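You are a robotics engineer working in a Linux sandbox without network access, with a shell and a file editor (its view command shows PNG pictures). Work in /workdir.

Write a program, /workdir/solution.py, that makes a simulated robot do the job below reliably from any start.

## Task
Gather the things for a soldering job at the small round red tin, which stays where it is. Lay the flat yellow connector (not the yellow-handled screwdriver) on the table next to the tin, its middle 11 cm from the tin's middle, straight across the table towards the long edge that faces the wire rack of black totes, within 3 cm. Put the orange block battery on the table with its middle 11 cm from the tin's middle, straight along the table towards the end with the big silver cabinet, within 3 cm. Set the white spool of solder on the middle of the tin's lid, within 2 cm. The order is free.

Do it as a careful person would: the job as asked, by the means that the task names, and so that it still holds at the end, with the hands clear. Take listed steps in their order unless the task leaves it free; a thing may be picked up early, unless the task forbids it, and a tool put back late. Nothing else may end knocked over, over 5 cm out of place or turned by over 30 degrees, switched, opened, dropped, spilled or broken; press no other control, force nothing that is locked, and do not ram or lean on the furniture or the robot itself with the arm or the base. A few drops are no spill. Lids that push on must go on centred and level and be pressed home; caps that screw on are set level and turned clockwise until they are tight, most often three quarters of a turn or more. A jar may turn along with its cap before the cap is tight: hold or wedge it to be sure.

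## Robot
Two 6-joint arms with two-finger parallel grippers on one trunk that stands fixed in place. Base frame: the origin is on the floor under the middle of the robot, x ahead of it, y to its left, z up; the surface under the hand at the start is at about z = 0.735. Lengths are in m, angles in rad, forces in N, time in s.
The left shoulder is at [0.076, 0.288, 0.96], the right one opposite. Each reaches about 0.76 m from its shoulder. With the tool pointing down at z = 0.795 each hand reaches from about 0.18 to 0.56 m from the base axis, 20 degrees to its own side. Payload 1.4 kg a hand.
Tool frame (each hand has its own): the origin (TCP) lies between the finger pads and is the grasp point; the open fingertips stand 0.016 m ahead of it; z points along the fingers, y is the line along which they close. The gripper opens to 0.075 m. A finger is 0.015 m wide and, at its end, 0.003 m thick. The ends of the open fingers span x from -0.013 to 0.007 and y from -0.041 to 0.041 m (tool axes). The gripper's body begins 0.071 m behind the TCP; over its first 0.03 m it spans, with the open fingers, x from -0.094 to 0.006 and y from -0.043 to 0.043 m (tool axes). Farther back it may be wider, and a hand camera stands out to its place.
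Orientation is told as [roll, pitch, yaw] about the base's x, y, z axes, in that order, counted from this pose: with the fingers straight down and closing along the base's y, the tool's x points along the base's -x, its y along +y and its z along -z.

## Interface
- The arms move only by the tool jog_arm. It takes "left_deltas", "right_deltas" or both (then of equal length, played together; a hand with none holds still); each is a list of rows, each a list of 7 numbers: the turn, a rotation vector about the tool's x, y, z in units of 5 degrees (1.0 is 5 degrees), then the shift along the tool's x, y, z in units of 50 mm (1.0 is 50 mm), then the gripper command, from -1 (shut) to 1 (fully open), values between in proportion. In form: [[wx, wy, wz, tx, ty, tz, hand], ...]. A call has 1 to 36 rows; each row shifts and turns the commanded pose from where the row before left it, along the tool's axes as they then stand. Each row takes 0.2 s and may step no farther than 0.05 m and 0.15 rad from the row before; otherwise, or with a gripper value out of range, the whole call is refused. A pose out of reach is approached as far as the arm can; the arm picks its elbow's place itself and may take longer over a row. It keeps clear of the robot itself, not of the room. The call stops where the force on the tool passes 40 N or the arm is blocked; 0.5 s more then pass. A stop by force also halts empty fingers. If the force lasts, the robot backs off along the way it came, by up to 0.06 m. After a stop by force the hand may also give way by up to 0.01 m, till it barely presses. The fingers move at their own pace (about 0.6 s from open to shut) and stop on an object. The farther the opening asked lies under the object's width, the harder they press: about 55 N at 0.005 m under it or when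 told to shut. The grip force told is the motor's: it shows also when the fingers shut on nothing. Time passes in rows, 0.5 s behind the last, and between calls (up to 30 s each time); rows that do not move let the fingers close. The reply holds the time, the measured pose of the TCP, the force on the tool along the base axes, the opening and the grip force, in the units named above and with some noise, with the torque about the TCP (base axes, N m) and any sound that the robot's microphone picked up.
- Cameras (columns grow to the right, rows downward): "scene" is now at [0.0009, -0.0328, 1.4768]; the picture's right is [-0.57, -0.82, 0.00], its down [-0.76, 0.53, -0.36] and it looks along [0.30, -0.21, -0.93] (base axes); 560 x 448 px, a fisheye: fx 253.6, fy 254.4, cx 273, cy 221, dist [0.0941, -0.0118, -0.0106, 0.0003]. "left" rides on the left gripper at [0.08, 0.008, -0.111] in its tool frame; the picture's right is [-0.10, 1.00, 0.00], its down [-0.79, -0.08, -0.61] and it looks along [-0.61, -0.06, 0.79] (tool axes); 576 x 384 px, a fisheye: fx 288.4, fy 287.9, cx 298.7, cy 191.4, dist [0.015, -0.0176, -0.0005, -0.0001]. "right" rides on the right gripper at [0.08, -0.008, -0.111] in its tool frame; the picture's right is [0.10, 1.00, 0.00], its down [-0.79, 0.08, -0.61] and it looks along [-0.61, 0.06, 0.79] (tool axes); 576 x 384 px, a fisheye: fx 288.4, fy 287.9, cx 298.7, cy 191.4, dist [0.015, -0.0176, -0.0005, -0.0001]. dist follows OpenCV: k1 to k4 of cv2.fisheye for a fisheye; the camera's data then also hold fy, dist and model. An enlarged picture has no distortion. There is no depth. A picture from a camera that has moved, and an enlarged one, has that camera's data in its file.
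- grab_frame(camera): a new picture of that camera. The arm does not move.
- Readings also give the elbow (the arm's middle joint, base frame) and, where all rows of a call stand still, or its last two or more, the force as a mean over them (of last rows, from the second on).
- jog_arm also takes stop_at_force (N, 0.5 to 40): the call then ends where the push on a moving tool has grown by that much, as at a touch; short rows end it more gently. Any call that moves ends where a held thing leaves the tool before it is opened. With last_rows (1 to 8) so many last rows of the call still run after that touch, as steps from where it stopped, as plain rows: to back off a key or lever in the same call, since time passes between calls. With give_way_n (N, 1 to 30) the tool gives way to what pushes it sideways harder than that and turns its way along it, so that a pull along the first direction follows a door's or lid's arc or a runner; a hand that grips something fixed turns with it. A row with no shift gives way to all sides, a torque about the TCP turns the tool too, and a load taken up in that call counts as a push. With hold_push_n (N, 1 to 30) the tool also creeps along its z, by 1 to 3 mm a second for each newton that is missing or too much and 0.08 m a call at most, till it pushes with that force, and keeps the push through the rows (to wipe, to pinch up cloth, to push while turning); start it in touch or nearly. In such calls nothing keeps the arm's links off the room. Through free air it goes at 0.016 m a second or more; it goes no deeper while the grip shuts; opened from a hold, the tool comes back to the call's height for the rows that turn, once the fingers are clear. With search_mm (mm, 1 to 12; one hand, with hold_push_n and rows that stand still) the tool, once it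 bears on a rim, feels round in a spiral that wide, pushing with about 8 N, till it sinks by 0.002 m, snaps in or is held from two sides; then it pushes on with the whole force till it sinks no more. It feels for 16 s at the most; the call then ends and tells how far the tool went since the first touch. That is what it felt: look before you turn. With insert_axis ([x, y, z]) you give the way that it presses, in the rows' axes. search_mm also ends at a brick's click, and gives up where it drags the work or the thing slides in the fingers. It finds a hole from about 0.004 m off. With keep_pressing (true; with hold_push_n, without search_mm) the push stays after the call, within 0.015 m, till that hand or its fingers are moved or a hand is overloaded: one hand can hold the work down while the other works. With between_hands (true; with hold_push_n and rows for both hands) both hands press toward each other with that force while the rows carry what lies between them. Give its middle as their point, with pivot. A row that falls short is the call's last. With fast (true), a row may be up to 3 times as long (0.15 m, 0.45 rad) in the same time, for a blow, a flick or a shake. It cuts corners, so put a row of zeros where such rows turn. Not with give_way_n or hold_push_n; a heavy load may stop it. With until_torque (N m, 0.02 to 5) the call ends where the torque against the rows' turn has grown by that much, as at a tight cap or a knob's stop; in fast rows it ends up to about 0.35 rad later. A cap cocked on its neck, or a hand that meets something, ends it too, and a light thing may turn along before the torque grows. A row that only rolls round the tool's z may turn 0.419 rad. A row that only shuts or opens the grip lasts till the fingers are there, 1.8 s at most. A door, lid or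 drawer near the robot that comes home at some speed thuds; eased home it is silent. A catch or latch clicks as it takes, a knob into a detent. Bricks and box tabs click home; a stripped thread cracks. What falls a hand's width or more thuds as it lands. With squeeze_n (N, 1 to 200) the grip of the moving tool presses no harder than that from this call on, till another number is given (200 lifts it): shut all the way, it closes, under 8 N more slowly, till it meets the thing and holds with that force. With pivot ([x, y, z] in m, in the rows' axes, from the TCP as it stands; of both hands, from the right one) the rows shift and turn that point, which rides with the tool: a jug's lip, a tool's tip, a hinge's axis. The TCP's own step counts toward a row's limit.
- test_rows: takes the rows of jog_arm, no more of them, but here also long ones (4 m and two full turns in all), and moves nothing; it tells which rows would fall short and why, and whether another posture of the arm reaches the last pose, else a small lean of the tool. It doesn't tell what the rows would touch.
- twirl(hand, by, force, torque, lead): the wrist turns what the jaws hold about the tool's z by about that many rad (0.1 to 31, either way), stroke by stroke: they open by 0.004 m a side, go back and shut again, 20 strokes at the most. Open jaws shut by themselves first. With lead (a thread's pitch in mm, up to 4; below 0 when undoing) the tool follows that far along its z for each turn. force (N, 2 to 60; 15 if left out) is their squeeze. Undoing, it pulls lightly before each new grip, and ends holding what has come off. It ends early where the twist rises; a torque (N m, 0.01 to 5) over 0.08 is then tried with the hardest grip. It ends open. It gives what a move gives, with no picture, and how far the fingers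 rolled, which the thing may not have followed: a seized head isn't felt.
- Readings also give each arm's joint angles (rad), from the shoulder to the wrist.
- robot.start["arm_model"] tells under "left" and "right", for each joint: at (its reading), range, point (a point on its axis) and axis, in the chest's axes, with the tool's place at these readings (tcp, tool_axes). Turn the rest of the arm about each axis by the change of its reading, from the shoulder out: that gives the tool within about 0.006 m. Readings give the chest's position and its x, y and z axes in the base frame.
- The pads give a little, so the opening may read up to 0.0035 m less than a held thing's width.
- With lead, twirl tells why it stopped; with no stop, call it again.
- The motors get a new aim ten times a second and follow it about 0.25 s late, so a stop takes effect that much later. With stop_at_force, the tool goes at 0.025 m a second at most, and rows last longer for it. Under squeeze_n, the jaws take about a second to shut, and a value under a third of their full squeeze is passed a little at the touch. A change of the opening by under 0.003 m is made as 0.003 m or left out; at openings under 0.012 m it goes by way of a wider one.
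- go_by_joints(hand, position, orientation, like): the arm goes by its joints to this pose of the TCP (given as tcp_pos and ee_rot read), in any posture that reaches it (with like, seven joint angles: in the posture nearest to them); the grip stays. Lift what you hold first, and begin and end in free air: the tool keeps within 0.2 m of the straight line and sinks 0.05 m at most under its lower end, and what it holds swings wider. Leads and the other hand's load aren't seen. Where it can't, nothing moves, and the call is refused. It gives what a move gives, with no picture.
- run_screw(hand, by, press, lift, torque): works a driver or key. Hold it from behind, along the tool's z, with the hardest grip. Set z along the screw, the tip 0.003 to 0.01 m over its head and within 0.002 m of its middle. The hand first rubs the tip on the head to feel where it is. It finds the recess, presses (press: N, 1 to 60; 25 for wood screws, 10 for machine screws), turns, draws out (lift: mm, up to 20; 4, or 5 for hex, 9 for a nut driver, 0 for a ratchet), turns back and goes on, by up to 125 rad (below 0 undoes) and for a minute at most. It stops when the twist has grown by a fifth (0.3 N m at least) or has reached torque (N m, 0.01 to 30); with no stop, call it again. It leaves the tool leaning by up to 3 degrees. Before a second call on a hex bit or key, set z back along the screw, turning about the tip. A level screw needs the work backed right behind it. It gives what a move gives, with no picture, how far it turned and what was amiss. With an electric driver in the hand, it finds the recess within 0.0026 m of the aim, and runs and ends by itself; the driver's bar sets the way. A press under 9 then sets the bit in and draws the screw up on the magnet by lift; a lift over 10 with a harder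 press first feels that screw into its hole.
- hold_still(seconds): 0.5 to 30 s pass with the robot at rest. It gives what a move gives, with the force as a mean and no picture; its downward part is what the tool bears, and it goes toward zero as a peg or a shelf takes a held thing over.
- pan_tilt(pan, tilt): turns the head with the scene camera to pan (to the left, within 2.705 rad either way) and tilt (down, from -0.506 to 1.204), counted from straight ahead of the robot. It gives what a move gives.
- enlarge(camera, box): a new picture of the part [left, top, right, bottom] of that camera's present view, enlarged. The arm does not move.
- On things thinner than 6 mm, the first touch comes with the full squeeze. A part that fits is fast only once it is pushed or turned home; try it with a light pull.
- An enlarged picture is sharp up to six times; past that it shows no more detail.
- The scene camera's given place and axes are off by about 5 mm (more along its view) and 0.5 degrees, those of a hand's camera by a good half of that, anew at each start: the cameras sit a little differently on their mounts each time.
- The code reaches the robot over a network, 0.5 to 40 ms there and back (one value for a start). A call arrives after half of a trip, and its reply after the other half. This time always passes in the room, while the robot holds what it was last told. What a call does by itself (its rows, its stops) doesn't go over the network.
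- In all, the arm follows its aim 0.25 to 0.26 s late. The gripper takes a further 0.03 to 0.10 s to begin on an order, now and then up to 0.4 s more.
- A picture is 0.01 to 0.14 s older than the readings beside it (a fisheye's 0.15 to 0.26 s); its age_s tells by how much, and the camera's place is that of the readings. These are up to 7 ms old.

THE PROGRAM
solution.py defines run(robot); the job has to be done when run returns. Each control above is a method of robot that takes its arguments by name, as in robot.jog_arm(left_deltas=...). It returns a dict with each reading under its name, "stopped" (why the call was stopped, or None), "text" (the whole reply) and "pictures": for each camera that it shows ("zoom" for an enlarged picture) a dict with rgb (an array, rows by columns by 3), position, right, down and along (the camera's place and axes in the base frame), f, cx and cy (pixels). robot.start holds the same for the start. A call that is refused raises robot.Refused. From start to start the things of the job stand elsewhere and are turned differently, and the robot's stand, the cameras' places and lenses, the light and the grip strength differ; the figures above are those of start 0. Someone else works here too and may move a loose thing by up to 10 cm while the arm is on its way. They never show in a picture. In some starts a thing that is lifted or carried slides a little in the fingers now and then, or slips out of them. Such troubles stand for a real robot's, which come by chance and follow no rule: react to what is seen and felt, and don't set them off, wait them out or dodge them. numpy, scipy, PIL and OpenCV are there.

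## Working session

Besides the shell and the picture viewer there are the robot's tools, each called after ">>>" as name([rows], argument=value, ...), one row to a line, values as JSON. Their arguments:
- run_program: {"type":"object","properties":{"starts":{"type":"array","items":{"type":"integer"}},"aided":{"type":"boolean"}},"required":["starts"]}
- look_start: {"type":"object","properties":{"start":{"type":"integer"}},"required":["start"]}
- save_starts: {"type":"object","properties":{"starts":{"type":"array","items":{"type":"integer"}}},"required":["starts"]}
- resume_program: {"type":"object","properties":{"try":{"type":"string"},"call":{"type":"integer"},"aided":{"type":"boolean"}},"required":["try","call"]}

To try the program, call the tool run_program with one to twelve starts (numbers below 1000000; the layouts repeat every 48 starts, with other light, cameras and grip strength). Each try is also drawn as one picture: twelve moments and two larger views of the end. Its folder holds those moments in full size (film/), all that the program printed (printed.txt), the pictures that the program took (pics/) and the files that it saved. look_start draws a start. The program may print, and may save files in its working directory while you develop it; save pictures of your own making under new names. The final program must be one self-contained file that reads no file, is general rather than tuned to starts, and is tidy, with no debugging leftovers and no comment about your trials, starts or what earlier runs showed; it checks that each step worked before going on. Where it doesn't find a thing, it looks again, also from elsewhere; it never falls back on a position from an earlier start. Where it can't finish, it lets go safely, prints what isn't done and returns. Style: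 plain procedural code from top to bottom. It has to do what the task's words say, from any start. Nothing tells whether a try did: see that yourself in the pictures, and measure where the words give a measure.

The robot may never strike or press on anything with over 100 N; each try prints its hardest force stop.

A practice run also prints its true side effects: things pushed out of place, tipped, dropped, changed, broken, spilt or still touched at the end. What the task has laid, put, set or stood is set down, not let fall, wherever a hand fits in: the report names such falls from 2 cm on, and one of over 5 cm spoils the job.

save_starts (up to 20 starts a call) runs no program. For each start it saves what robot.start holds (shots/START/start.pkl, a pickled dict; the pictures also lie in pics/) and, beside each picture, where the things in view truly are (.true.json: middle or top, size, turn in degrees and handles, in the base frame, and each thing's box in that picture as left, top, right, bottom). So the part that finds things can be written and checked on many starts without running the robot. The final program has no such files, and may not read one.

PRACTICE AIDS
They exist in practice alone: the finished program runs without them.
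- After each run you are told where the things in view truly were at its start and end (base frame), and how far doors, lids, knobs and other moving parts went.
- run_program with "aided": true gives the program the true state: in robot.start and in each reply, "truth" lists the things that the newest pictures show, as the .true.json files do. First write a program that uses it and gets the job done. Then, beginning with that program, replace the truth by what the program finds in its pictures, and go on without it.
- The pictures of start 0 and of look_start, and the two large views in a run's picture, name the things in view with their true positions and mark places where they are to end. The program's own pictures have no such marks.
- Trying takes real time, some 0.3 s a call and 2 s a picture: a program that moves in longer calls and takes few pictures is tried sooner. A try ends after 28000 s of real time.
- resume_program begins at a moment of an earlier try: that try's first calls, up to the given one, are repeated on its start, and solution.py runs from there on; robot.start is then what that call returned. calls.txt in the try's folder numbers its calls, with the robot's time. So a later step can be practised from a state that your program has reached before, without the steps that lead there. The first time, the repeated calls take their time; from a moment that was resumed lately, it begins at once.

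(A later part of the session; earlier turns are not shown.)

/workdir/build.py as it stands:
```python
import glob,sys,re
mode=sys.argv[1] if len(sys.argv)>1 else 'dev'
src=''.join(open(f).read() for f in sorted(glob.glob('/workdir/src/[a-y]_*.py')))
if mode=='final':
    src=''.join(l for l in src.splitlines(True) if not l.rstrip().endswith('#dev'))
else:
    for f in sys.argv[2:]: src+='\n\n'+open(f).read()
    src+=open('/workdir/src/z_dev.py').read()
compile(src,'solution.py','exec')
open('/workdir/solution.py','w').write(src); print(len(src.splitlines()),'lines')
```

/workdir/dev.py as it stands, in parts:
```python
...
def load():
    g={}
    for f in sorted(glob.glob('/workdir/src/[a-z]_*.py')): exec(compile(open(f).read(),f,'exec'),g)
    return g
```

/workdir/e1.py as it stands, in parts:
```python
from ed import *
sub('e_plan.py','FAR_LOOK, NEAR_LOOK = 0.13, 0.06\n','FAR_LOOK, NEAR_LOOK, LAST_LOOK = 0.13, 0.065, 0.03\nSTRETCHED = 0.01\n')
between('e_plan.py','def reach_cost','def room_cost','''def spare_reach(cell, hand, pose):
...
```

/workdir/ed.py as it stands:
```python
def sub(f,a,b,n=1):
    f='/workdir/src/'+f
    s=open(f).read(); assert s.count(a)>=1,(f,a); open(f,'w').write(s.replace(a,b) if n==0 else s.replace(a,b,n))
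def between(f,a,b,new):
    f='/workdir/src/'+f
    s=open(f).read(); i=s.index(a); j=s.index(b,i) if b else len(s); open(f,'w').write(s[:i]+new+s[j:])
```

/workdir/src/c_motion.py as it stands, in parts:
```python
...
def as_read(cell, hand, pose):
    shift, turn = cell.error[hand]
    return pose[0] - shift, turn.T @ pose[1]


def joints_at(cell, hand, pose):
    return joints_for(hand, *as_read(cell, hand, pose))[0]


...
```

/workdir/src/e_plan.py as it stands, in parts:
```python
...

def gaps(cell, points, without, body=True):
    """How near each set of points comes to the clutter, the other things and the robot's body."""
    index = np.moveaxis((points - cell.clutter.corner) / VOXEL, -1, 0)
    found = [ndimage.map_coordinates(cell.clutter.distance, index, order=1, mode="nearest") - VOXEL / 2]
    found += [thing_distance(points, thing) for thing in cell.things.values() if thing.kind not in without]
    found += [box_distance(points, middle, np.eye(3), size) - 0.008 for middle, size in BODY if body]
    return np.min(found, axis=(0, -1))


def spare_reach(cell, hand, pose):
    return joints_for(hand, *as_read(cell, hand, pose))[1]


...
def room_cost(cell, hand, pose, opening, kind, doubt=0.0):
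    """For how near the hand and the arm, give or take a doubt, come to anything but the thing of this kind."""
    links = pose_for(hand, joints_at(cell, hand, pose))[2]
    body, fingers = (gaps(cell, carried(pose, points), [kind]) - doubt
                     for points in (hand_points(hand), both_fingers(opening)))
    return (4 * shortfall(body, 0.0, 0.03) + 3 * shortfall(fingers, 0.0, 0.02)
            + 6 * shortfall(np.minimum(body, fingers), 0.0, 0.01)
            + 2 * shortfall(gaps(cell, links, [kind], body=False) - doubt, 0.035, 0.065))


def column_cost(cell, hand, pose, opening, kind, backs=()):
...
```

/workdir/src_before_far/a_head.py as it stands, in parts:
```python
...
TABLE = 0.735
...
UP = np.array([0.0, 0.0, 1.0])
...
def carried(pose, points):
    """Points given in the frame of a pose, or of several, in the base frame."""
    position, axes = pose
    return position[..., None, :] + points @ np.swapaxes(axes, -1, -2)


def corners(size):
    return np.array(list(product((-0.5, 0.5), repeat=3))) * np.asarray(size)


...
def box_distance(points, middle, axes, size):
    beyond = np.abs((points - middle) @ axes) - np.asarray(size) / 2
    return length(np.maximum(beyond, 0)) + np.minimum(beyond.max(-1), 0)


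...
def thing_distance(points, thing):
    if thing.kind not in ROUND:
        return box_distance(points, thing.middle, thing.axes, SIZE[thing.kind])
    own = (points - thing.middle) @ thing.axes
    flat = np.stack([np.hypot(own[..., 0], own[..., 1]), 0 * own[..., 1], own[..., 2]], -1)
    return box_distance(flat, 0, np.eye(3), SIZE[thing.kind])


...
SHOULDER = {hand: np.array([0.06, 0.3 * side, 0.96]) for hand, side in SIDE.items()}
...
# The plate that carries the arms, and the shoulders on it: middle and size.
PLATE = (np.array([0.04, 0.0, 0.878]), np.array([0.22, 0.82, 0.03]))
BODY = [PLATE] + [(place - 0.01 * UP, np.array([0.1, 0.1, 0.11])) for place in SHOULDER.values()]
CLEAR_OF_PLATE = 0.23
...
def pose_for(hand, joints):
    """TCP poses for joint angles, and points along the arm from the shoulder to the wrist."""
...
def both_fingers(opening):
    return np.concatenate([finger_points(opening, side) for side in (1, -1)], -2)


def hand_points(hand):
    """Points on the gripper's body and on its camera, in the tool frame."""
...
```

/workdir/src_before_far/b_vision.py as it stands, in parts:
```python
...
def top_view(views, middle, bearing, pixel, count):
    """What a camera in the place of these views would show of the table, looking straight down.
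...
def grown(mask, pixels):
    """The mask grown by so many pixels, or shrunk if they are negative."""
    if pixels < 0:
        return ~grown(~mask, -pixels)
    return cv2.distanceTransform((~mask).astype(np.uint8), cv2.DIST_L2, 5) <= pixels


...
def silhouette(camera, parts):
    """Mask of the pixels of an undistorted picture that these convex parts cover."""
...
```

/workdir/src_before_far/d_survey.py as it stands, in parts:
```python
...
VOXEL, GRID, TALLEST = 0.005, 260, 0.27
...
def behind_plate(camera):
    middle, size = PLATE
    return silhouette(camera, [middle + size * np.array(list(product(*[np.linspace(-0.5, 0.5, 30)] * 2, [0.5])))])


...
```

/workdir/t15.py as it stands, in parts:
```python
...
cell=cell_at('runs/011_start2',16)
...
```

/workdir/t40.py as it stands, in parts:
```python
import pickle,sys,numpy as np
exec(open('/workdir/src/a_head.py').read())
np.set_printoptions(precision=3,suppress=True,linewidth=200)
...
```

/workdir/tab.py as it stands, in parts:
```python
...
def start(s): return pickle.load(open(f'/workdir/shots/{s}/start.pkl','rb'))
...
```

```bash
cd /workdir; python - <<'E'
from ed import *
sub('a_head.py','''PLATE = (np.array([0.04, 0.0, 0.878]), np.array([0.22, 0.82, 0.03]))
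BODY = [PLATE] + [(place - 0.01 * UP, np.array([0.1, 0.1, 0.11])) for place in SHOULDER.values()]''','''PLATE = (np.array([0.043, 0.0, 0.825]), np.array([0.234, 0.866, 0.07]))
BODY = [PLATE] + [(place - 0.025 * UP, np.array([0.1, 0.1, 0.14])) for place in SHOULDER.values()]''')
sub('d_survey.py','''    middle, size = PLATE
    return silhouette(camera, [middle + size * np.array(list(product(*[np.linspace(-0.5, 0.5, 30)] * 2, [0.5])))])
''','''    (middle, size), steps = PLATE, np.linspace(-0.5, 0.5, 30)
    return silhouette(camera, [middle + size * np.array(list(product(steps, steps, (-0.5, 0.5))))])
''')
between('e_plan.py','def gaps(cell, points','def spare_reach','''def gaps(cell, points, without):
    """How near each set of points comes to the clutter and to the things, without those of these kinds."""
    index = np.moveaxis((points - cell.clutter.corner) / VOXEL, -1, 0)
    found = [ndimage.map_coordinates(cell.clutter.distance, index, order=1, mode="nearest") - VOXEL / 2]
    found += [thing_distance(points, thing) for thing in cell.things.values() if thing.kind not in without]
    return np.min(found, axis=(0, -1))


def body_gaps(points):
    """How near each set of points comes to the robot's body, less the margin that the robot keeps."""
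    return np.min([box_distance(points, middle, np.eye(3), size) for middle, size in BODY], axis=(0, -1)) - 0.007


''')
sub('e_plan.py','''    """For how near the hand and the arm, give or take a doubt, come to anything but the thing of this kind."""
    links = pose_for(hand, joints_at(cell, hand, pose))[2]
    body, fingers = (gaps(cell, carried(pose, points), [kind]) - doubt
                     for points in (hand_points(hand), both_fingers(opening)))
''','''    """For how near the hand and the arm, give or take a doubt, come to anything but the thing of this kind.

    The robot keeps clear of itself by its readings, so there has to be room by these too.
    """
    links, read = pose_for(hand, joints_at(cell, hand, pose))[2], as_read(cell, hand, pose)
    body, fingers = (np.min([gaps(cell, carried(pose, points), [kind]), body_gaps(carried(pose, points)),
                             body_gaps(carried(read, points))], axis=0) - doubt
                     for points in (hand_points(hand), both_fingers(opening)))
''')
sub('e_plan.py','gaps(cell, links, [kind], body=False)','gaps(cell, links, [kind])')
E
python build.py dev; cat > t56.py <<'E'
import dev,glob,pickle,sys
from off import loadlog
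G=dev.load(); globals().update({k:v for k,v in G.items() if k!='__builtins__'})
ims=[]
for s in (0,6,7,33,42,20):
    st=pickle.load(open(f'shots/{s}/start.pkl','rb')); cam=st['pictures']['scene']
    top=top_view([cam],np.array([0.15,0,TABLE]),-np.pi/2,0.002,640)
    im=np.clip(top['rgb']*1.6,0,255).astype(np.uint8); m=behind_plate(top); im[m&~grown(m,-1)]=(255,0,0)
    m=silhouette(top,[corners(size)+middle for middle,size in BODY[1:]]); im[m&~grown(m,-1)]=(0,255,0); ims.append(im)
cv2.imwrite('pics/a.jpg',np.vstack([np.hstack(ims[i:i+3]) for i in (0,3)])[...,::-1])
E
python t56.py
```

```text
1775 lines
```

View /workdir/pics/a.jpg

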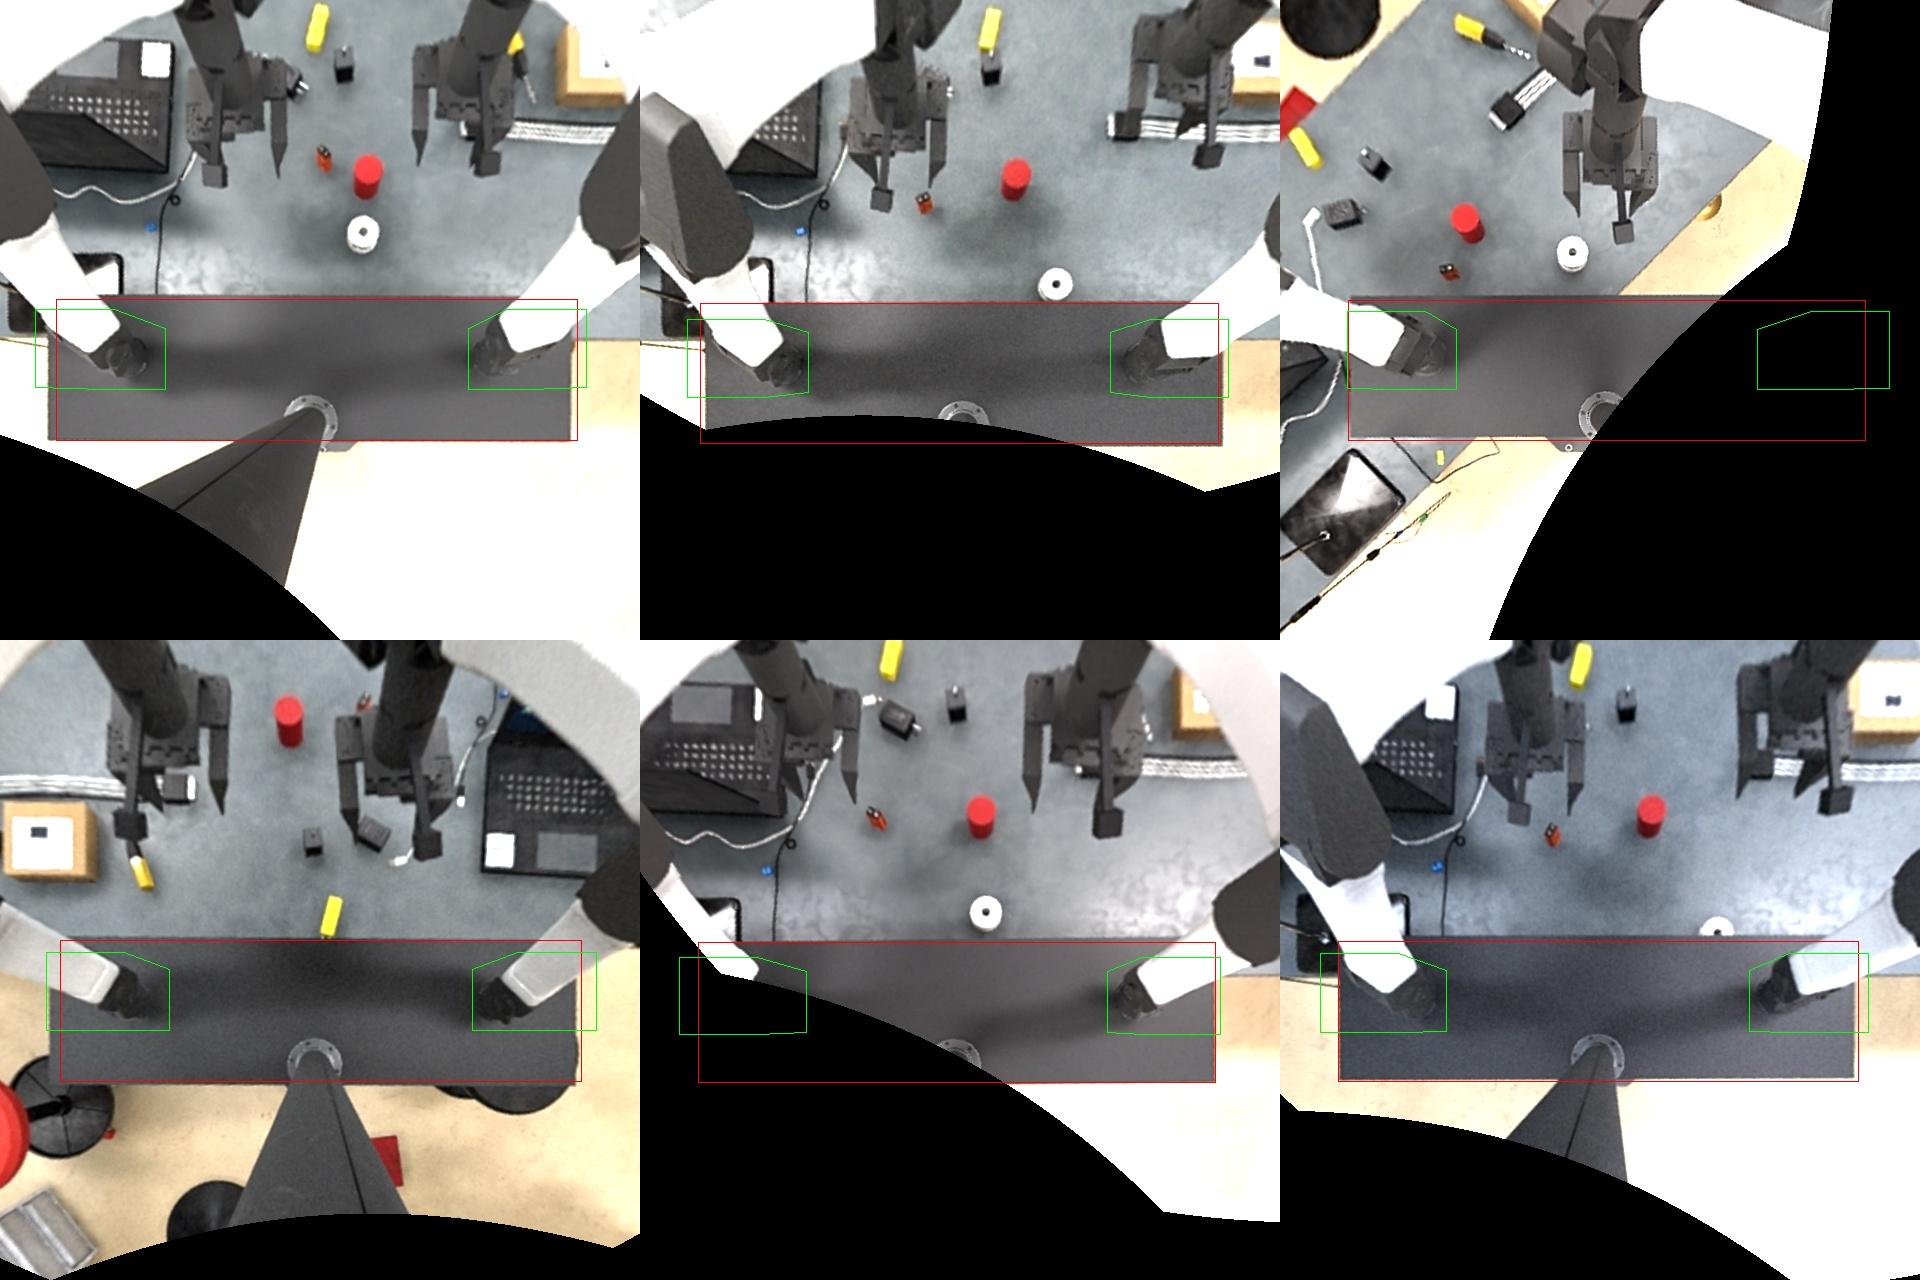

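```bash
cd /workdir; python - <<'E'
from ed import *
sub('a_head.py','np.array([0.043, 0.0, 0.825]), np.array([0.234, 0.866, 0.07])','np.array([0.045, 0.0, 0.825]), np.array([0.24, 0.866, 0.07])')
sub('e_plan.py','''    """How near each set of points comes to the robot's body, less the margin that the robot keeps."""''','''    """How near each set of points comes to the robot's body, less a small margin."""''')
sub('e_plan.py','axis=(0, -1)) - 0.007','axis=(0, -1)) - 0.004')
E
python build.py dev; python - <<'E'
import json,glob
rows=[]
for s in range(48):
    T={}
    for f in glob.glob(f'/workdir/shots/{s}/**/*.true.json',recursive=True):
        j=json.load(open(f)); j=j if isinstance(j,list) else j.get('things',j)
        for t in j: T[t['name']]=t
    near=[(n[:5],T[n]['centre'][:2]) for n in ('solder spool','block battery','thermocouple connector') if n in T and T[n]['centre'][0]<0.245]
    if near: print(s,near)
E
```

```text
1775 lines
1 [('solde', [0.244, -0.012])]
2 [('solde', [0.182, -0.064])]
6 [('solde', [0.214, -0.178])]
7 [('block', [0.235, 0.294])]
11 [('block', [0.224, 0.422])]
16 [('block', [0.235, 0.269])]
18 [('solde', [0.192, -0.049])]
20 [('solde', [0.189, -0.229])]
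24 [('solde', [0.233, 0.04])]
25 [('block', [0.235, 0.282])]
30 [('block', [0.185, 0.393])]
31 [('block', [0.225, 0.427])]
33 [('therm', [0.226, -0.03])]
38 [('solde', [0.223, 0.233])]
42 [('solde', [0.233, -0.057])]
47 [('solde', [0.213, -0.099])]
```

>>> run_program(starts=[198,242,258,260,270,273,246,251,287,278])

```text
start 198: the program ran to its end; ended at 1104 s after 662 calls; force stops 0; side effects: none; picture: runs/051_start198/film.png
truly, at the start (base frame, m): thermocouple connector middle [0.713, -0.055, 0.746], turned -104.0 degrees; work table top [0.59, -0.2, 0.735], turned -90.0 degrees; block battery middle [0.372, 0.074, 0.759], turned 117.0 degrees; solder spool middle [0.214, -0.178, 0.75], turned 102.0 degrees; flux tin lid middle [0.41, -0.1, 0.788], turned -90.0 degrees; laptop lid middle [0.408, 0.467, 0.871], turned to 107.0 degrees (shut 0.0, open 135.0); blower rotor middle [0.225, 0.442, 1.144], turned to 0.0 degrees (shut 0.0, open 360.0); blower stand middle [0.187, 0.489, 0.948], turned -90.0 degrees; flux tin middle [0.41, -0.1, 0.763], turned -90.0 degrees; splice connector middle [0.325, 0.32, 0.74], turned -70.0 degrees; blower lead middle [0.097, 0.567, 1.007]; motor connector middle [0.525, -0.314, 0.745], turned -90.0 degrees; inline regulator middle [0.097, 0.567, 0.863], turned -90.0 degrees; rubber grommet middle [0.379, 0.275, 0.738], turned -90.0 degrees; usb cable middle [0.461, 0.325, 0.737]; usb plug middle [0.416, 0.594, 0.738], turned 80.0 degrees
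truly, at the end (base frame, m): thermocouple connector middle [0.728, -0.056, 0.746], turned -106.0 degrees; work table top [0.59, -0.2, 0.735], turned -90.0 degrees; block battery middle [0.414, -0.208, 0.759], turned 121.0 degrees; solder spool middle [0.41, -0.096, 0.81], turned 84.0 degrees; flux tin lid middle [0.41, -0.1, 0.788], turned -90.0 degrees; blower rotor middle [0.225, 0.442, 1.144], turned to 0.0 degrees (shut 0.0, open 360.0)
truly, parts that move: laptop lid turns from 0 (shut) to 135 (open) degrees: 107 at the start, 107 to 107 on the way, 107 at the end; blower rotor turns from 0 (shut) to 360 (open) degrees: 0 at the start, 0 to 0 on the way, 0 at the end; carton lid turns from 0 (shut) to 150 (open) degrees: -0 at the start, -0 to -0 on the way, -0 at the end
Setback: the connector is not in the fingers.
Setback: the connector is not in the fingers.
Setback: the connector is not in the fingers.
Setback: there is no room to grip the connector.
Setback: there is no room to grip the connector.
Setback: the connector is not in the fingers.
Setback: the connector is not in the fingers.
Setback: there is no room to grip the connector.
Setback: there is no room to grip the connector.
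Setback: there is no room to grip the connector.
Setback: there is no room to grip the connector.
Setback: there is no room to grip the connector.
Setback: there is no room to grip the connector.
Setback: there is no room to grip the connector.
Not done: connector.

start 242: the program ran to its end; ended at 509 s after 321 calls; force stops 0; side effects: none; picture: runs/051_start242/film.png
truly, at the start (base frame, m): thermocouple connector middle [0.723, 0.197, 0.746], turned -104.0 degrees; work table top [0.59, -0.1, 0.735], turned -90.0 degrees; block battery middle [0.457, 0.195, 0.759], turned -137.0 degrees; solder spool middle [0.182, -0.064, 0.75], turned -10.0 degrees; flux tin lid middle [0.41, 0.0, 0.788], turned -90.0 degrees; flux tin middle [0.41, 0.0, 0.763], turned -90.0 degrees; motor connector middle [0.525, -0.214, 0.745], turned -90.0 degrees; stepper motor middle [0.63, 0.045, 0.764], turned -80.0 degrees; screwdriver middle [0.639, -0.303, 0.747], turned -160.0 degrees; rubber grommet middle [0.379, 0.375, 0.738], turned -90.0 degrees; splice connector middle [0.325, 0.42, 0.74], turned -70.0 degrees; power adapter middle [0.606, 0.152, 0.749], turned 60.0 degrees; carton lid middle [0.624, -0.452, 0.77], turned to -0.0 degrees (shut 0.0, open 150.0); data plug middle [0.526, 0.335, 0.739], turned -90.0 degrees
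truly, at the end (base frame, m): thermocouple connector middle [0.52, -0.008, 0.746], turned -162.0 degrees; work table top [0.59, -0.1, 0.735], turned -90.0 degrees; block battery middle [0.418, -0.105, 0.759], turned -142.0 degrees; solder spool middle [0.412, -0.005, 0.81], turned -70.0 degrees; flux tin lid middle [0.41, 0.0, 0.788], turned -90.0 degrees
truly, parts that move: carton lid turns from 0 (shut) to 150 (open) degrees: -0 at the start, -0 to -0 on the way, -0 at the end; laptop lid turns from 0 (shut) to 135 (open) degrees: 107 at the start, 107 to 107 on the way, 107 at the end
Setback: the spool is not where it was.
Setback: there is no room to grip the spool.
Setback: there is no room to grip the spool.
The connector, the battery and the spool are in place.

start 258: the simulator could not run this start; take another

start 260: the program ran to its end; ended at 459 s after 298 calls; force stops 0; side effects: none; picture: runs/051_start260/film.png
truly, at the start (base frame, m): thermocouple connector middle [0.718, 0.033, 0.746], turned -104.0 degrees; work table top [0.59, -0.2, 0.735], turned -90.0 degrees; block battery middle [0.379, 0.089, 0.759], turned -32.0 degrees; solder spool middle [0.189, -0.229, 0.75], turned 46.0 degrees; flux tin lid middle [0.41, -0.1, 0.788], turned -90.0 degrees; flux tin middle [0.41, -0.1, 0.763], turned -90.0 degrees; rubber grommet middle [0.379, 0.275, 0.738], turned -90.0 degrees; motor connector middle [0.525, -0.314, 0.745], turned -90.0 degrees; splice connector middle [0.325, 0.32, 0.74], turned -70.0 degrees; data plug middle [0.526, 0.235, 0.739], turned -90.0 degrees; usb cable middle [0.461, 0.325, 0.737]; power adapter middle [0.606, 0.052, 0.749], turned 60.0 degrees; stepper motor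 middle [0.63, -0.055, 0.764], turned -80.0 degrees; laptop lid middle [0.408, 0.467, 0.871], turned to 107.0 degrees (shut 0.0, open 135.0); usb plug middle [0.658, 0.11, 0.738], turned -80.0 degrees; blower rotor middle [0.225, 0.442, 1.144], turned to 0.0 degrees (shut 0.0, open 360.0)
truly, at the end (base frame, m): thermocouple connector middle [0.516, -0.101, 0.746], turned -154.0 degrees; work table top [0.59, -0.2, 0.735], turned -90.0 degrees; block battery middle [0.413, -0.211, 0.759], turned -39.0 degrees; solder spool middle [0.156, -0.283, 0.75], turned 48.0 degrees; flux tin lid middle [0.41, -0.1, 0.788], turned -90.0 degrees; blower rotor middle [0.225, 0.442, 1.144], turned to 0.0 degrees (shut 0.0, open 360.0)
truly, parts that move: laptop lid turns from 0 (shut) to 135 (open) degrees: 107 at the start, 107 to 107 on the way, 107 at the end; blower rotor turns from 0 (shut) to 360 (open) degrees: 0 at the start, 0 to 0 on the way, 0 at the end; carton lid turns from 0 (shut) to 150 (open) degrees: -0 at the start, -0 to -0 on the way, -0 at the end
Setback: the spool is not where it was.
Stopped: there is no safe way to move the spool.
Not done: spool.

start 270: the program ran to its end; ended at 339 s after 223 calls; force stops 0; side effects: none; picture: runs/051_start270/film.png
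truly, at the start (base frame, m): thermocouple connector middle [0.56, 0.573, 0.746], turned -59.0 degrees; work table top [0.559, 0.346, 0.735], turned -45.0 degrees; block battery middle [0.185, 0.393, 0.759], turned 28.0 degrees; solder spool middle [0.294, 0.13, 0.75], turned 123.0 degrees; flux tin lid middle [0.361, 0.29, 0.788], turned -45.0 degrees; laptop lid middle [-0.042, 0.689, 0.871], turned to 107.0 degrees (shut 0.0, open 135.0); data plug middle [0.206, 0.609, 0.739], turned -45.0 degrees; rubber grommet middle [0.073, 0.533, 0.738], turned -45.0 degrees; usb cable middle [0.096, 0.626, 0.737]; flux tin middle [0.361, 0.29, 0.763], turned -45.0 degrees; blower rotor middle [-0.153, 0.542, 1.144], turned to 0.0 degrees (shut 0.0, open 360.0); power adapter middle [0.391, 0.536, 0.749], turned 105.0 degrees; usb plug middle [0.387, 0.614, 0.738], turned -35.0 degrees; laptop middle [0.074, 0.793, 0.744], turned -48.0 degrees; blower stand middle [-0.214, 0.549, 0.948], turned -45.0 degrees; motor connector middle [0.593, 0.22, 0.745], turned -45.0 degrees
truly, at the end (base frame, m): thermocouple connector middle [0.445, 0.364, 0.746], turned -69.0 degrees; work table top [0.559, 0.346, 0.735], turned -45.0 degrees; block battery middle [0.436, 0.21, 0.759], turned 50.0 degrees; solder spool middle [0.364, 0.291, 0.81], turned 138.0 degrees; flux tin lid middle [0.361, 0.29, 0.788], turned -45.0 degrees
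truly, parts that move: laptop lid turns from 0 (shut) to 135 (open) degrees: 107 at the start, 107 to 107 on the way, 107 at the end; blower rotor turns from 0 (shut) to 360 (open) degrees: 0 at the start, 0 to 0 on the way, 0 at the end; carton lid turns from 0 (shut) to 150 (open) degrees: -0 at the start, -0 to -0 on the way, -0 at the end
The connector, the battery and the spool are in place.

start 273: the program ran to its end; ended at 356 s after 228 calls; force stops 0; side effects: none; picture: runs/051_start273/film.png
truly, at the start (base frame, m): thermocouple connector middle [0.226, -0.03, 0.746], turned 76.0 degrees; work table top [0.41, 0.15, 0.735], turned 90.0 degrees; block battery middle [0.623, -0.089, 0.759], turned 148.0 degrees; solder spool middle [0.636, 0.242, 0.75], turned 69.0 degrees; flux tin lid middle [0.59, 0.05, 0.788], turned 90.0 degrees; power adapter middle [0.395, -0.102, 0.749], turned -120.0 degrees; usb plug middle [0.342, -0.16, 0.738], turned 100.0 degrees; stepper motor middle [0.37, 0.005, 0.764], turned 100.0 degrees; screwdriver middle [0.361, 0.353, 0.747], turned 20.0 degrees; data plug middle [0.474, -0.285, 0.739], turned 90.0 degrees; motor connector middle [0.475, 0.264, 0.745], turned 90.0 degrees; flux tin middle [0.59, 0.05, 0.763], turned 90.0 degrees; usb cable middle [0.54, -0.374, 0.737]; carton lid middle [0.376, 0.502, 0.77], turned to -0.0 degrees (shut 0.0, open 150.0); rubber grommet middle [0.621, -0.325, 0.738], turned 90.0 degrees; small carton middle [0.362, 0.502, 0.753], turned 90.0 degrees
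truly, at the end (base frame, m): thermocouple connector middle [0.478, 0.05, 0.746], turned 160.0 degrees; work table top [0.41, 0.15, 0.735], turned 90.0 degrees; block battery middle [0.601, 0.159, 0.759], turned 180.0 degrees; solder spool middle [0.592, 0.048, 0.81], turned 72.0 degrees; flux tin lid middle [0.59, 0.05, 0.788], turned 90.0 degrees; blower rotor middle [0.775, -0.492, 1.144], turned to 0.0 degrees (shut 0.0, open 360.0)
truly, parts that move: carton lid turns from 0 (shut) to 150 (open) degrees: -0 at the start, -0 to -0 on the way, -0 at the end; blower rotor turns from 0 (shut) to 360 (open) degrees: 0 at the start, 0 to 0 on the way, 0 at the end; laptop lid turns from 0 (shut) to 135 (open) degrees: 107 at the start, 107 to 107 on the way, 107 at the end
The connector, the battery and the spool are in place.

start 246: the program ran to its end; ended at 1037 s after 625 calls; force stops 0; side effects: none; picture: runs/051_start246/film.png
truly, at the start (base frame, m): thermocouple connector middle [0.713, -0.055, 0.746], turned -104.0 degrees; work table top [0.59, -0.2, 0.735], turned -90.0 degrees; block battery middle [0.372, 0.074, 0.759], turned 117.0 degrees; solder spool middle [0.214, -0.178, 0.75], turned 102.0 degrees; flux tin lid middle [0.41, -0.1, 0.788], turned -90.0 degrees; motor connector middle [0.525, -0.314, 0.745], turned -90.0 degrees; flux tin middle [0.41, -0.1, 0.763], turned -90.0 degrees; rubber grommet middle [0.379, 0.275, 0.738], turned -90.0 degrees; splice connector middle [0.325, 0.32, 0.74], turned -70.0 degrees; data plug middle [0.526, 0.235, 0.739], turned -90.0 degrees; screwdriver middle [0.639, -0.403, 0.747], turned -160.0 degrees; power adapter middle [0.606, 0.052, 0.749], turned 60.0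 degrees; usb cable middle [0.461, 0.325, 0.737]; carton lid middle [0.624, -0.552, 0.77], turned to -0.0 degrees (shut 0.0, open 150.0); stepper motor middle [0.63, -0.055, 0.764], turned -80.0 degrees; small carton middle [0.638, -0.552, 0.753], turned -90.0 degrees
truly, at the end (base frame, m): thermocouple connector middle [0.722, -0.05, 0.746], turned -109.0 degrees; work table top [0.59, -0.2, 0.735], turned -90.0 degrees; block battery middle [0.415, -0.211, 0.759], turned 121.0 degrees; solder spool middle [0.414, -0.099, 0.81], turned 66.0 degrees; flux tin lid middle [0.41, -0.1, 0.788], turned -90.0 degrees; blower rotor middle [0.225, 0.442, 1.144], turned to 0.0 degrees (shut 0.0, open 360.0)
truly, parts that move: carton lid turns from 0 (shut) to 150 (open) degrees: -0 at the start, -0 to -0 on the way, -0 at the end; blower rotor turns from 0 (shut) to 360 (open) degrees: 0 at the start, 0 to 0 on the way, 0 at the end; laptop lid turns from 0 (shut) to 135 (open) degrees: 107 at the start, 107 to 107 on the way, 107 at the end
Setback: the connector is not in the fingers.
Setback: there is no room to grip the connector.
Setback: there is no room to grip the connector.
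Setback: there is no room to grip the connector.
Setback: there is no room to grip the connector.
Setback: there is no room to grip the connector.
Setback: the connector is not in the fingers.
Setback: there is no room to grip the connector.
Setback: there is no room to grip the connector.
Setback: there is no room to grip the connector.
Setback: there is no room to grip the connector.
Setback: there is no room to grip the connector.
Setback: there is no room to grip the connector.
Setback: there is no room to grip the connector.
Not done: connector.

start 251: the program ran to its end; ended at 343 s after 223 calls; force stops 0; side effects: none; picture: runs/051_start251/film.png
truly, at the start (base frame, m): thermocouple connector middle [0.464, 0.654, 0.746], turned -59.0 degrees; work table top [0.523, 0.382, 0.735], turned -45.0 degrees; block battery middle [0.224, 0.422, 0.759], turned 68.0 degrees; solder spool middle [0.25, 0.101, 0.75], turned -80.0 degrees; flux tin lid middle [0.325, 0.325, 0.788], turned -45.0 degrees; data plug middle [0.17, 0.644, 0.739], turned -45.0 degrees; rubber grommet middle [0.038, 0.568, 0.738], turned -45.0 degrees; usb cable middle [0.06, 0.661, 0.737]; power adapter middle [0.356, 0.571, 0.749], turned 105.0 degrees; splice connector middle [-0.032, 0.562, 0.74], turned -25.0 degrees; laptop lid middle [-0.077, 0.724, 0.871], turned to 107.0 degrees (shut 0.0, open 135.0); flux tin middle [0.325, 0.325, 0.763], turned -45.0 degrees; usb plug middle [0.351, 0.649, 0.738], turned -35.0 degrees; blower rotor middle [-0.189, 0.578, 1.144], turned to 0.0 degrees (shut 0.0, open 360.0); stepper motor middle [0.449, 0.513, 0.764], turned -35.0 degrees; motor connector middle [0.558, 0.255, 0.745], turned -45.0 degrees
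truly, at the end (base frame, m): thermocouple connector middle [0.404, 0.41, 0.746], turned -58.0 degrees; work table top [0.523, 0.382, 0.735], turned -45.0 degrees; block battery middle [0.401, 0.259, 0.759], turned 71.0 degrees; solder spool middle [0.326, 0.326, 0.81], turned -76.0 degrees; flux tin lid middle [0.325, 0.325, 0.788], turned -45.0 degrees
truly, parts that move: laptop lid turns from 0 (shut) to 135 (open) degrees: 107 at the start, 107 to 107 on the way, 107 at the end; blower rotor turns from 0 (shut) to 360 (open) degrees: 0 at the start, 0 to 0 on the way, 0 at the end; carton lid turns from 0 (shut) to 150 (open) degrees: -0 at the start, -0 to -0 on the way, -0 at the end
The connector, the battery and the spool are in place.

start 287: the program ran to its end; ended at 357 s after 226 calls; force stops 0; side effects: none; picture: runs/051_start287/film.png
truly, at the start (base frame, m): thermocouple connector middle [0.765, 0.118, 0.746], turned -104.0 degrees; work table top [0.59, -0.1, 0.735], turned -90.0 degrees; block battery middle [0.504, 0.082, 0.759], turned 8.0 degrees; solder spool middle [0.213, -0.099, 0.75], turned 116.0 degrees; flux tin lid middle [0.41, 0.0, 0.788], turned -90.0 degrees; blower rotor middle [0.225, 0.542, 1.144], turned to 0.0 degrees (shut 0.0, open 360.0); laptop lid middle [0.408, 0.567, 0.871], turned to 107.0 degrees (shut 0.0, open 135.0); blower stand middle [0.187, 0.589, 0.948], turned -90.0 degrees; flux tin middle [0.41, 0.0, 0.763], turned -90.0 degrees; blower lead middle [0.097, 0.667, 1.007]; motor connector middle [0.525, -0.214, 0.745], turned -90.0 degrees; splice connector middle [0.325, 0.42, 0.74], turned -70.0 degrees; inline regulator middle [0.097, 0.667, 0.863], turned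 -90.0 degrees; rubber grommet middle [0.379, 0.375, 0.738], turned -90.0 degrees; usb cable middle [0.461, 0.425, 0.737]; regulator lead middle [0.097, 0.667, 0.75]
truly, at the end (base frame, m): thermocouple connector middle [0.518, -0.013, 0.746], turned -166.0 degrees; work table top [0.59, -0.1, 0.735], turned -90.0 degrees; block battery middle [0.42, -0.108, 0.759], turned 12.0 degrees; solder spool middle [0.41, 0.0, 0.81], turned 86.0 degrees; flux tin lid middle [0.41, 0.0, 0.788], turned -90.0 degrees
truly, parts that move: blower rotor turns from 0 (shut) to 360 (open) degrees: 0 at the start, 0 to 0 on the way, 0 at the end; laptop lid turns from 0 (shut) to 135 (open) degrees: 107 at the start, 107 to 107 on the way, 107 at the end; carton lid turns from 0 (shut) to 150 (open) degrees: -0 at the start, -0 to -0 on the way, -0 at the end
The connector, the battery and the spool are in place.

start 278: the program ran to its end; ended at 348 s after 233 calls; force stops 0; side effects: none; picture: runs/051_start278/film.png
truly, at the start (base frame, m): thermocouple connector middle [0.477, 0.638, 0.746], turned -59.0 degrees; work table top [0.523, 0.382, 0.735], turned -45.0 degrees; block battery middle [0.294, 0.402, 0.759], turned -54.0 degrees; solder spool middle [0.223, 0.233, 0.75], turned -125.0 degrees; flux tin lid middle [0.325, 0.325, 0.788], turned -45.0 degrees; flux tin middle [0.325, 0.325, 0.763], turned -45.0 degrees; stepper motor middle [0.449, 0.513, 0.764], turned -35.0 degrees; power adapter middle [0.356, 0.571, 0.749], turned 105.0 degrees; usb plug middle [0.351, 0.649, 0.738], turned -35.0 degrees; data plug middle [0.17, 0.644, 0.739], turned -45.0 degrees; motor connector middle [0.558, 0.255, 0.745], turned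 -45.0 degrees; rubber grommet middle [0.038, 0.568, 0.738], turned -45.0 degrees; usb cable middle [0.061, 0.661, 0.737]
truly, at the end (base frame, m): thermocouple connector middle [0.403, 0.41, 0.746], turned -56.0 degrees; work table top [0.523, 0.382, 0.735], turned -45.0 degrees; block battery middle [0.408, 0.256, 0.759], turned -49.0 degrees; solder spool middle [0.333, 0.325, 0.81], turned -125.0 degrees; flux tin lid middle [0.331, 0.33, 0.788], turned -48.0 degrees
truly, parts that move: carton lid turns from 0 (shut) to 150 (open) degrees: -0 at the start, -0 to -0 on the way, -0 at the end
The connector, the battery and the spool are in place.
```

```bash
cd /workdir; F='   ease\|warp\|  off \|  hold \|saw tin\|both\|find scene.* \(1.0\|0.9[0-9]*\)$'; echo 278; grep "find scene tin" runs/051_start278/notes.txt; grep -v "$F" runs/051_start278/notes.txt | awk '/plan spool/{on=1} on' | cut -c1-180 | tail -42; echo 246; grep -v "$F\|   down\|  error" runs/051_start246/notes.txt | awk '/plan connector/{on=1} /plan battery|plan spool/{on=0} on' | cut -c1-160 | head -60
```

```text
278
[14] find scene tin [334.1 332.5 764.5] yaw -2  0.99
[25] find scene tin [334.1 333.4 764.5] yaw -3  0.99
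[97] find scene tin [334.1 333.4 764.5] yaw 2  0.99
[164] find scene tin [340.2 337.7 764.5] yaw 1  0.97
[178] plan spool left cost 1.8 (place 0.6) [228.1 238.1 756.5] head -10 tilt -21 bank 0 pad [ 0.  0. -2.] open 75 gaps [45.7 24.2 54.1] spare 231 -> [339.  337.9 815.5] head -8 til
[181]   saw spool (0.99, 'colour', array([ 0.8, 10.1, 10.5,  2.2,  0.3, -0.5,  0. , -2.1,  0.5]))
[182]   error [ 3.4 13.  10.6] [4.3 1.4 3.4]
[182] plan spool left cost 2.2 (place 0.6) [229.5 241.4 756.6] head -10 tilt -27 bank 0 pad [ 0.  0. -2.] open 75 gaps [42.3 21.9 42.1] spare 217 -> [339.8 337.8 815.6] head -19 ti
[186]   saw spool (1.0, 'colour', array([ 5.5,  3.2,  4.3,  0.2, -0.2,  0.1, -0.7, -0.3, -0.5]))
[187]   error [ 8.9 16.3 14.9] [4.4 1.3 3.5]
[192]   saw spool (1.0, 'colour', array([ 1.2,  0.6,  0.3,  0. ,  0.1,  0. ,  0. , -0. , -0.1]))
[193]   error [10.7 16.4 15.4] [5.3 1.5 2.8]
[197]   lowered [-0.7  0.2  3.1] height 5.026950782565098 spare 223.88536587951506 [ 0.4 -1.   9. ]
[198]   grip 0.0552 51.7
[201]   held at [238.4 239.  771.6] yaw -2   0.94
[201]   placing 0.4 [342.7 337.7 819.8] head -19 tilt -28 bank -0
[204]   unseen tin hidden
[206]   held at [342.6 333.8 851.4] yaw -9   0.83
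[206]   placing 0.34 [343.1 337.7 820. ] head -19 tilt -28 bank -0
[209]    down [343.9 338.4 838.1] lead [-4.3  2.2  0.4] [ 0.1 -0.5  0.4]
[210]    down [344.  338.6 836. ] lead [-4.4  2.   0.5] [-1.2  0.6  0.3]
[211]    down [343.2 338.8 833.9] lead [-3.6  1.8  0.6] [-3.3 -0.4  0. ]
[212]    down [343.9 339.  831.9] lead [-4.3  1.6  0.6] [ 0.4 -0.2  0. ]
[213]    down [343.7 338.6 829.7] lead [-4.1  2.   0.8] [ 0.6 -0.5  0.3]
[214]    down [343.4 339.1 828. ] lead [-3.8  1.5  0.5] [ 0.4 -1.7  0.1]
[215]    down [343.8 339.1 826. ] lead [-4.2  1.5  0.5] [-0.4 -1.1 -0.2]
[216]    down [343.2 338.6 823.9] lead [-3.6  2.   0.6] [-2.4  0.4  1.5]
[217]    down [343.3 337.9 822.4] lead [-3.7  2.7  0.1] [-2.9 -0.1  0.8]
[218]    down [344.2 339.1 819.9] lead [-4.6  1.5  0.6] [ 0.7 -0.4 -0.4]
[219]    down [344.1 339.1 819.6] lead [-4.5  1.5 -1.1] [-1.6 -0.8  2. ]
[220]    down [344.1 339.1 819.5] lead [-4.5  1.5 -3. ] [1.1 0.  1.3]
[221]    down [343.9 339.2 819.2] lead [-4.3  1.4 -4.7] [-0.1 -0.5  4. ]
[222]    down [343.7 339.6 818.8] lead [-4.1  1.  -6.3] [-1.7 -1.   4.3]
[223]    down [343.6 339.5 818.7] lead [-4.   1.1 -8.2] [-2.7 -0.9  4.2]
[224]   touch [ 0.3  2.1 -0.4]
246
[42] plan connector right cost 10.7 (place 0.9) [708.8 -58.8 756.5] head 4 tilt 51 bank 14 pad [-9.3 -3.   9.3] open 60 gaps [ 5.3 15.6 12.3] spare 9 -> [ 521.8
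[112] plan connector right cost 10.9 (place 1.1) [708.9 -58.6 756.5] head 4 tilt 51 bank 14 pad [-9.3 -3.   9.3] open 60 gaps [ 5.4 15.1 12.3] spare 9 -> [ 527.
[115]   saw connector (0.96, 'colour', array([ 2.1,  2.2, 17.3,  2.4, -4.8, -0.4, -0.4,  1.2,  0.1]))
[115] plan connector right cost 18.6 (place 0.9) [708.5 -57.6 759.6] head 4 tilt 52 bank 21 pad [-9.3 -3.  12.6] open 60 gaps [ 5.9 15.5  9.7] spare 4 -> [ 517.
[118]   saw connector (0.65, 'colour', array([-1.5, -1.3, -0.3,  0.1, -0.2, -0.1,  0.4,  0.6, -0.2]))
[118]   saw connector (0.66, 'colour', array([-1.4, -1.2, -0. , -0.1, -0.2, -0.1,  0.3,  0.2, -0.3]))
[122]   saw connector (0.76, 'colour', array([-8.5, -2.2,  4.3,  0.4,  0.3, -0.2,  1.8,  1.1,  1.1]))
[122]   saw connector (0.72, 'colour', array([-8.8, -2.7,  4.4,  0.3,  0.3, -0.2,  1.8,  0.5,  0.9]))
[122] plan connector right cost 26.0 (place 1.1) [696.  -57.7 759.3] head 5 tilt 53 bank 21 pad [-23.2  -7.5  12.3] open 58 gaps [ 2.9 11.   9.3] spare 5 -> [ 5
[129]   saw connector (-0.69, 'colour', array([ -1.3,  -1.4, -19. ,   0.4,   1.8,  -0.2,   0.3,   0.3,   0.7]))
[129]   unseen connector hidden
[132]   lowered [ 6.8  2.2 -4.2] height -1.3877787807814457e-14 spare 5.074783154664364 [ 9.   3.1 -0.7]
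[133]   grip 0.0 46.9
[133] SETBACK the connector is not in the fingers
[134] STOP right None [-4.3 -1.2 -4.9] [13.4  4.5 33.7]
[156] plan connector right cost 14.8 (place 1.4) [708.9 -41.6 757.2] head -15 tilt 53 bank 21 pad [-16.1  -1.7  10.2] open 46 gaps [ 7.7 32.4  7.2] spare 9 -> [
[159]   saw connector (0.95, 'colour', array([-1.3,  3.5, 13.8,  2.3, -5.8,  0.4,  0.2, -0.8,  1.3]))
[159] plan connector right cost 23.5 (place 1.5) [698.5 -40.1 759.1] head -14 tilt 56 bank 21 pad [-26.8  -2.8  12.4] open 60 gaps [ 8.1 22.1  1.1] spare 5 -> [
[162]   saw connector (1.0, 'colour', array([ 1.7, -2.3, -0.7,  0.4, -0.1, -0.5, -0.3,  0.8, -0.2]))
[166]   saw connector (0.97, 'colour', array([-12.9,  -0.5,   4.6,  -0.4,  -0.9,  -0. ,   2.8,   0.5,  -0.6]))
[166] plan connector None
[166] SETBACK there is no room to grip the connector
[188] plan connector right cost 16.2 (place 1.6) [703.4 -40.2 756.1] head -15 tilt 56 bank 14 pad [-21.4  -2.3   9.5] open 59 gaps [11.2 26.1  0. ] spare 7 -> [
[192]   saw connector (0.96, 'colour', array([-1.2,  3.6, 13. ,  2.7, -5.7,  0.5,  0.2, -0.8,  1.3]))
[192] plan connector right cost 25.4 (place 1.6) [698.3 -40.5 757.9] head -14 tilt 56 bank 21 pad [-26.8  -2.8  11.3] open 49 gaps [ 8.3 22.8  0. ] spare 6 -> [
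[195]   saw connector (0.98, 'colour', array([-10.4,  -3.7,   5.9,   0.2,  -0.2,  -0.2,   2.1,   1.5,  -0.7]))
[195] plan connector None
[195] SETBACK there is no room to grip the connector
[217] plan connector right cost 18.9 (place 1.4) [703.4 -40.6 757.8] head -15 tilt 50 bank 21 pad [-21.4  -2.3  10.4] open 48 gaps [10.  32.3 14.8] spare 7 -> [
[220]   saw connector (0.96, 'colour', array([-0.3,  5. , 12.9,  2. , -5.9,  0.1,  0.9, -0.3,  1. ]))
[220] plan connector right cost 28.2 (place 1.5) [699.  -39.8 757.3] head -14 tilt 54 bank 21 pad [-26.8  -2.8  10.5] open 49 gaps [ 9.6 26.   3.4] spare 3 -> [
[223]   saw connector (1.0, 'colour', array([ 1.4, -2.4, -0.3,  0.5,  0. , -0.5, -0.3,  0.7, -0.3]))
[227]   saw connector (0.98, 'colour', array([-11.8,  -1.1,   5.1,  -0.5,  -0.7,  -0.1,   2.4,   0. ,  -0.7]))
[227] plan connector None
[227] SETBACK there is no room to grip the connector
[249] plan connector right cost 20.3 (place 1.6) [703.4 -40.2 756.1] head -15 tilt 56 bank 14 pad [-21.4  -2.3   9.5] open 59 gaps [11.7 26.   0. ] spare 7 -> [
[318] plan connector right cost 21.4 (place 1.4) [703.6 -40.6 757.8] head -15 tilt 50 bank 21 pad [-21.4  -2.3  10.4] open 48 gaps [10.1 32.4 14.8] spare 7 -> [
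[321]   saw connector (0.95, 'colour', array([-0.9,  3.5, 13.2,  2.2, -6. ,  0.4,  0.2, -0.7,  1.4]))
[321] plan connector right cost 31.3 (place 1.6) [698.3 -40.5 757.9] head -14 tilt 55 bank 21 pad [-26.8  -2.8  11.3] open 49 gaps [ 8.3 24.7  0. ] spare 6 -> [
[324]   saw connector (1.0, 'colour', array([ 1.2, -2.6, -0.5,  0.3,  0.1, -0.5, -0.3,  0.6, -0.3]))
[328]   saw connector (0.98, 'colour', array([-12.8,  -0.8,   5.6,   0.3,  -0.6,  -0.2,   2.5,   0.7,  -0.9]))
[328] plan connector None
[328] SETBACK there is no room to grip the connector
[349] plan connector right cost 22.9 (place 1.6) [703.3 -40.2 756.1] head -15 tilt 56 bank 14 pad [-21.4  -2.3   9.5] open 59 gaps [ 9.3 26.   0. ] spare 7 -> [
[353]   saw connector (0.96, 'colour', array([-1.7,  4.3, 12.4,  2.3, -5.7,  0.6,  0.4, -0.5,  1.4]))
[353] plan connector right cost 35.0 (place 1.1) [701.7 -50.9 759.6] head 4 tilt 54 bank 21 pad [-20.7  -9.2  12.8] open 61 gaps [ 2.8 41.   5.7] spare 8 -> [ 5
[356]   saw connector (0.99, 'colour', array([-0.6, -5.1,  5.6,  0.7,  0.8, -1.1,  0.1,  1.5, -2. ]))
[360]   saw connector (0.99, 'colour', array([-9.3, -4.3,  3.8,  0.2,  0.1, -0.2,  1.9,  1.3, -0.4]))
[360] plan connector None
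[360] SETBACK there is no room to grip the connector
[381] plan connector right cost 24.1 (place 1.6) [703.5 -40.2 756.1] head -15 tilt 55 bank 14 pad [-21.4  -2.3   9.5] open 48 gaps [11.7 29.2  0. ] spare 7 -> [
[385]   saw connector (0.96, 'colour', array([-2. ,  3.6, 12.1,  2.5, -6. ,  0.5,  0.3, -0.8,  1.4]))
[385] plan connector right cost 37.3 (place 1.5) [698.4 -40.5 759.1] head -14 tilt 56 bank 21 pad [-26.8  -2.8  12.4] open 60 gaps [ 8.  27.6  1.1] spare 4 -> [
[388]   saw connector (0.99, 'colour', array([-8.3, -4.2,  7.4,  0.5,  0.5, -0.2,  1.7,  1.3, -0.9]))
[388] plan connector right cost 50.9 (place 1.4) [695.5 -41.7 758.4] head -9 tilt 56 bank 21 pad [-30.3  -6.4  11.8] open 56 gaps [ 0.1 27.9  0.4] spare 2 -> [ 
[395]   saw connector (0.48, 'colour', array([-7.3, -3.9,  1.3, -0.2,  0.2,  0.1,  1.5,  1. , -2.6]))
[395]   saw connector (0.67, 'colour', array([-7.2, -4.1,  1.2, -0.1,  0.2,  0.2,  1.5,  0.9, -2.7]))
[397]   lowered [-8.6 -6.6 -4.6] height -3.2959746043559335e-14 spare -9.967389736100007 [5.1 3.2 0. ]
[398]   grip 0.0 38.1
[398] SETBACK the connector is not in the fingers
```

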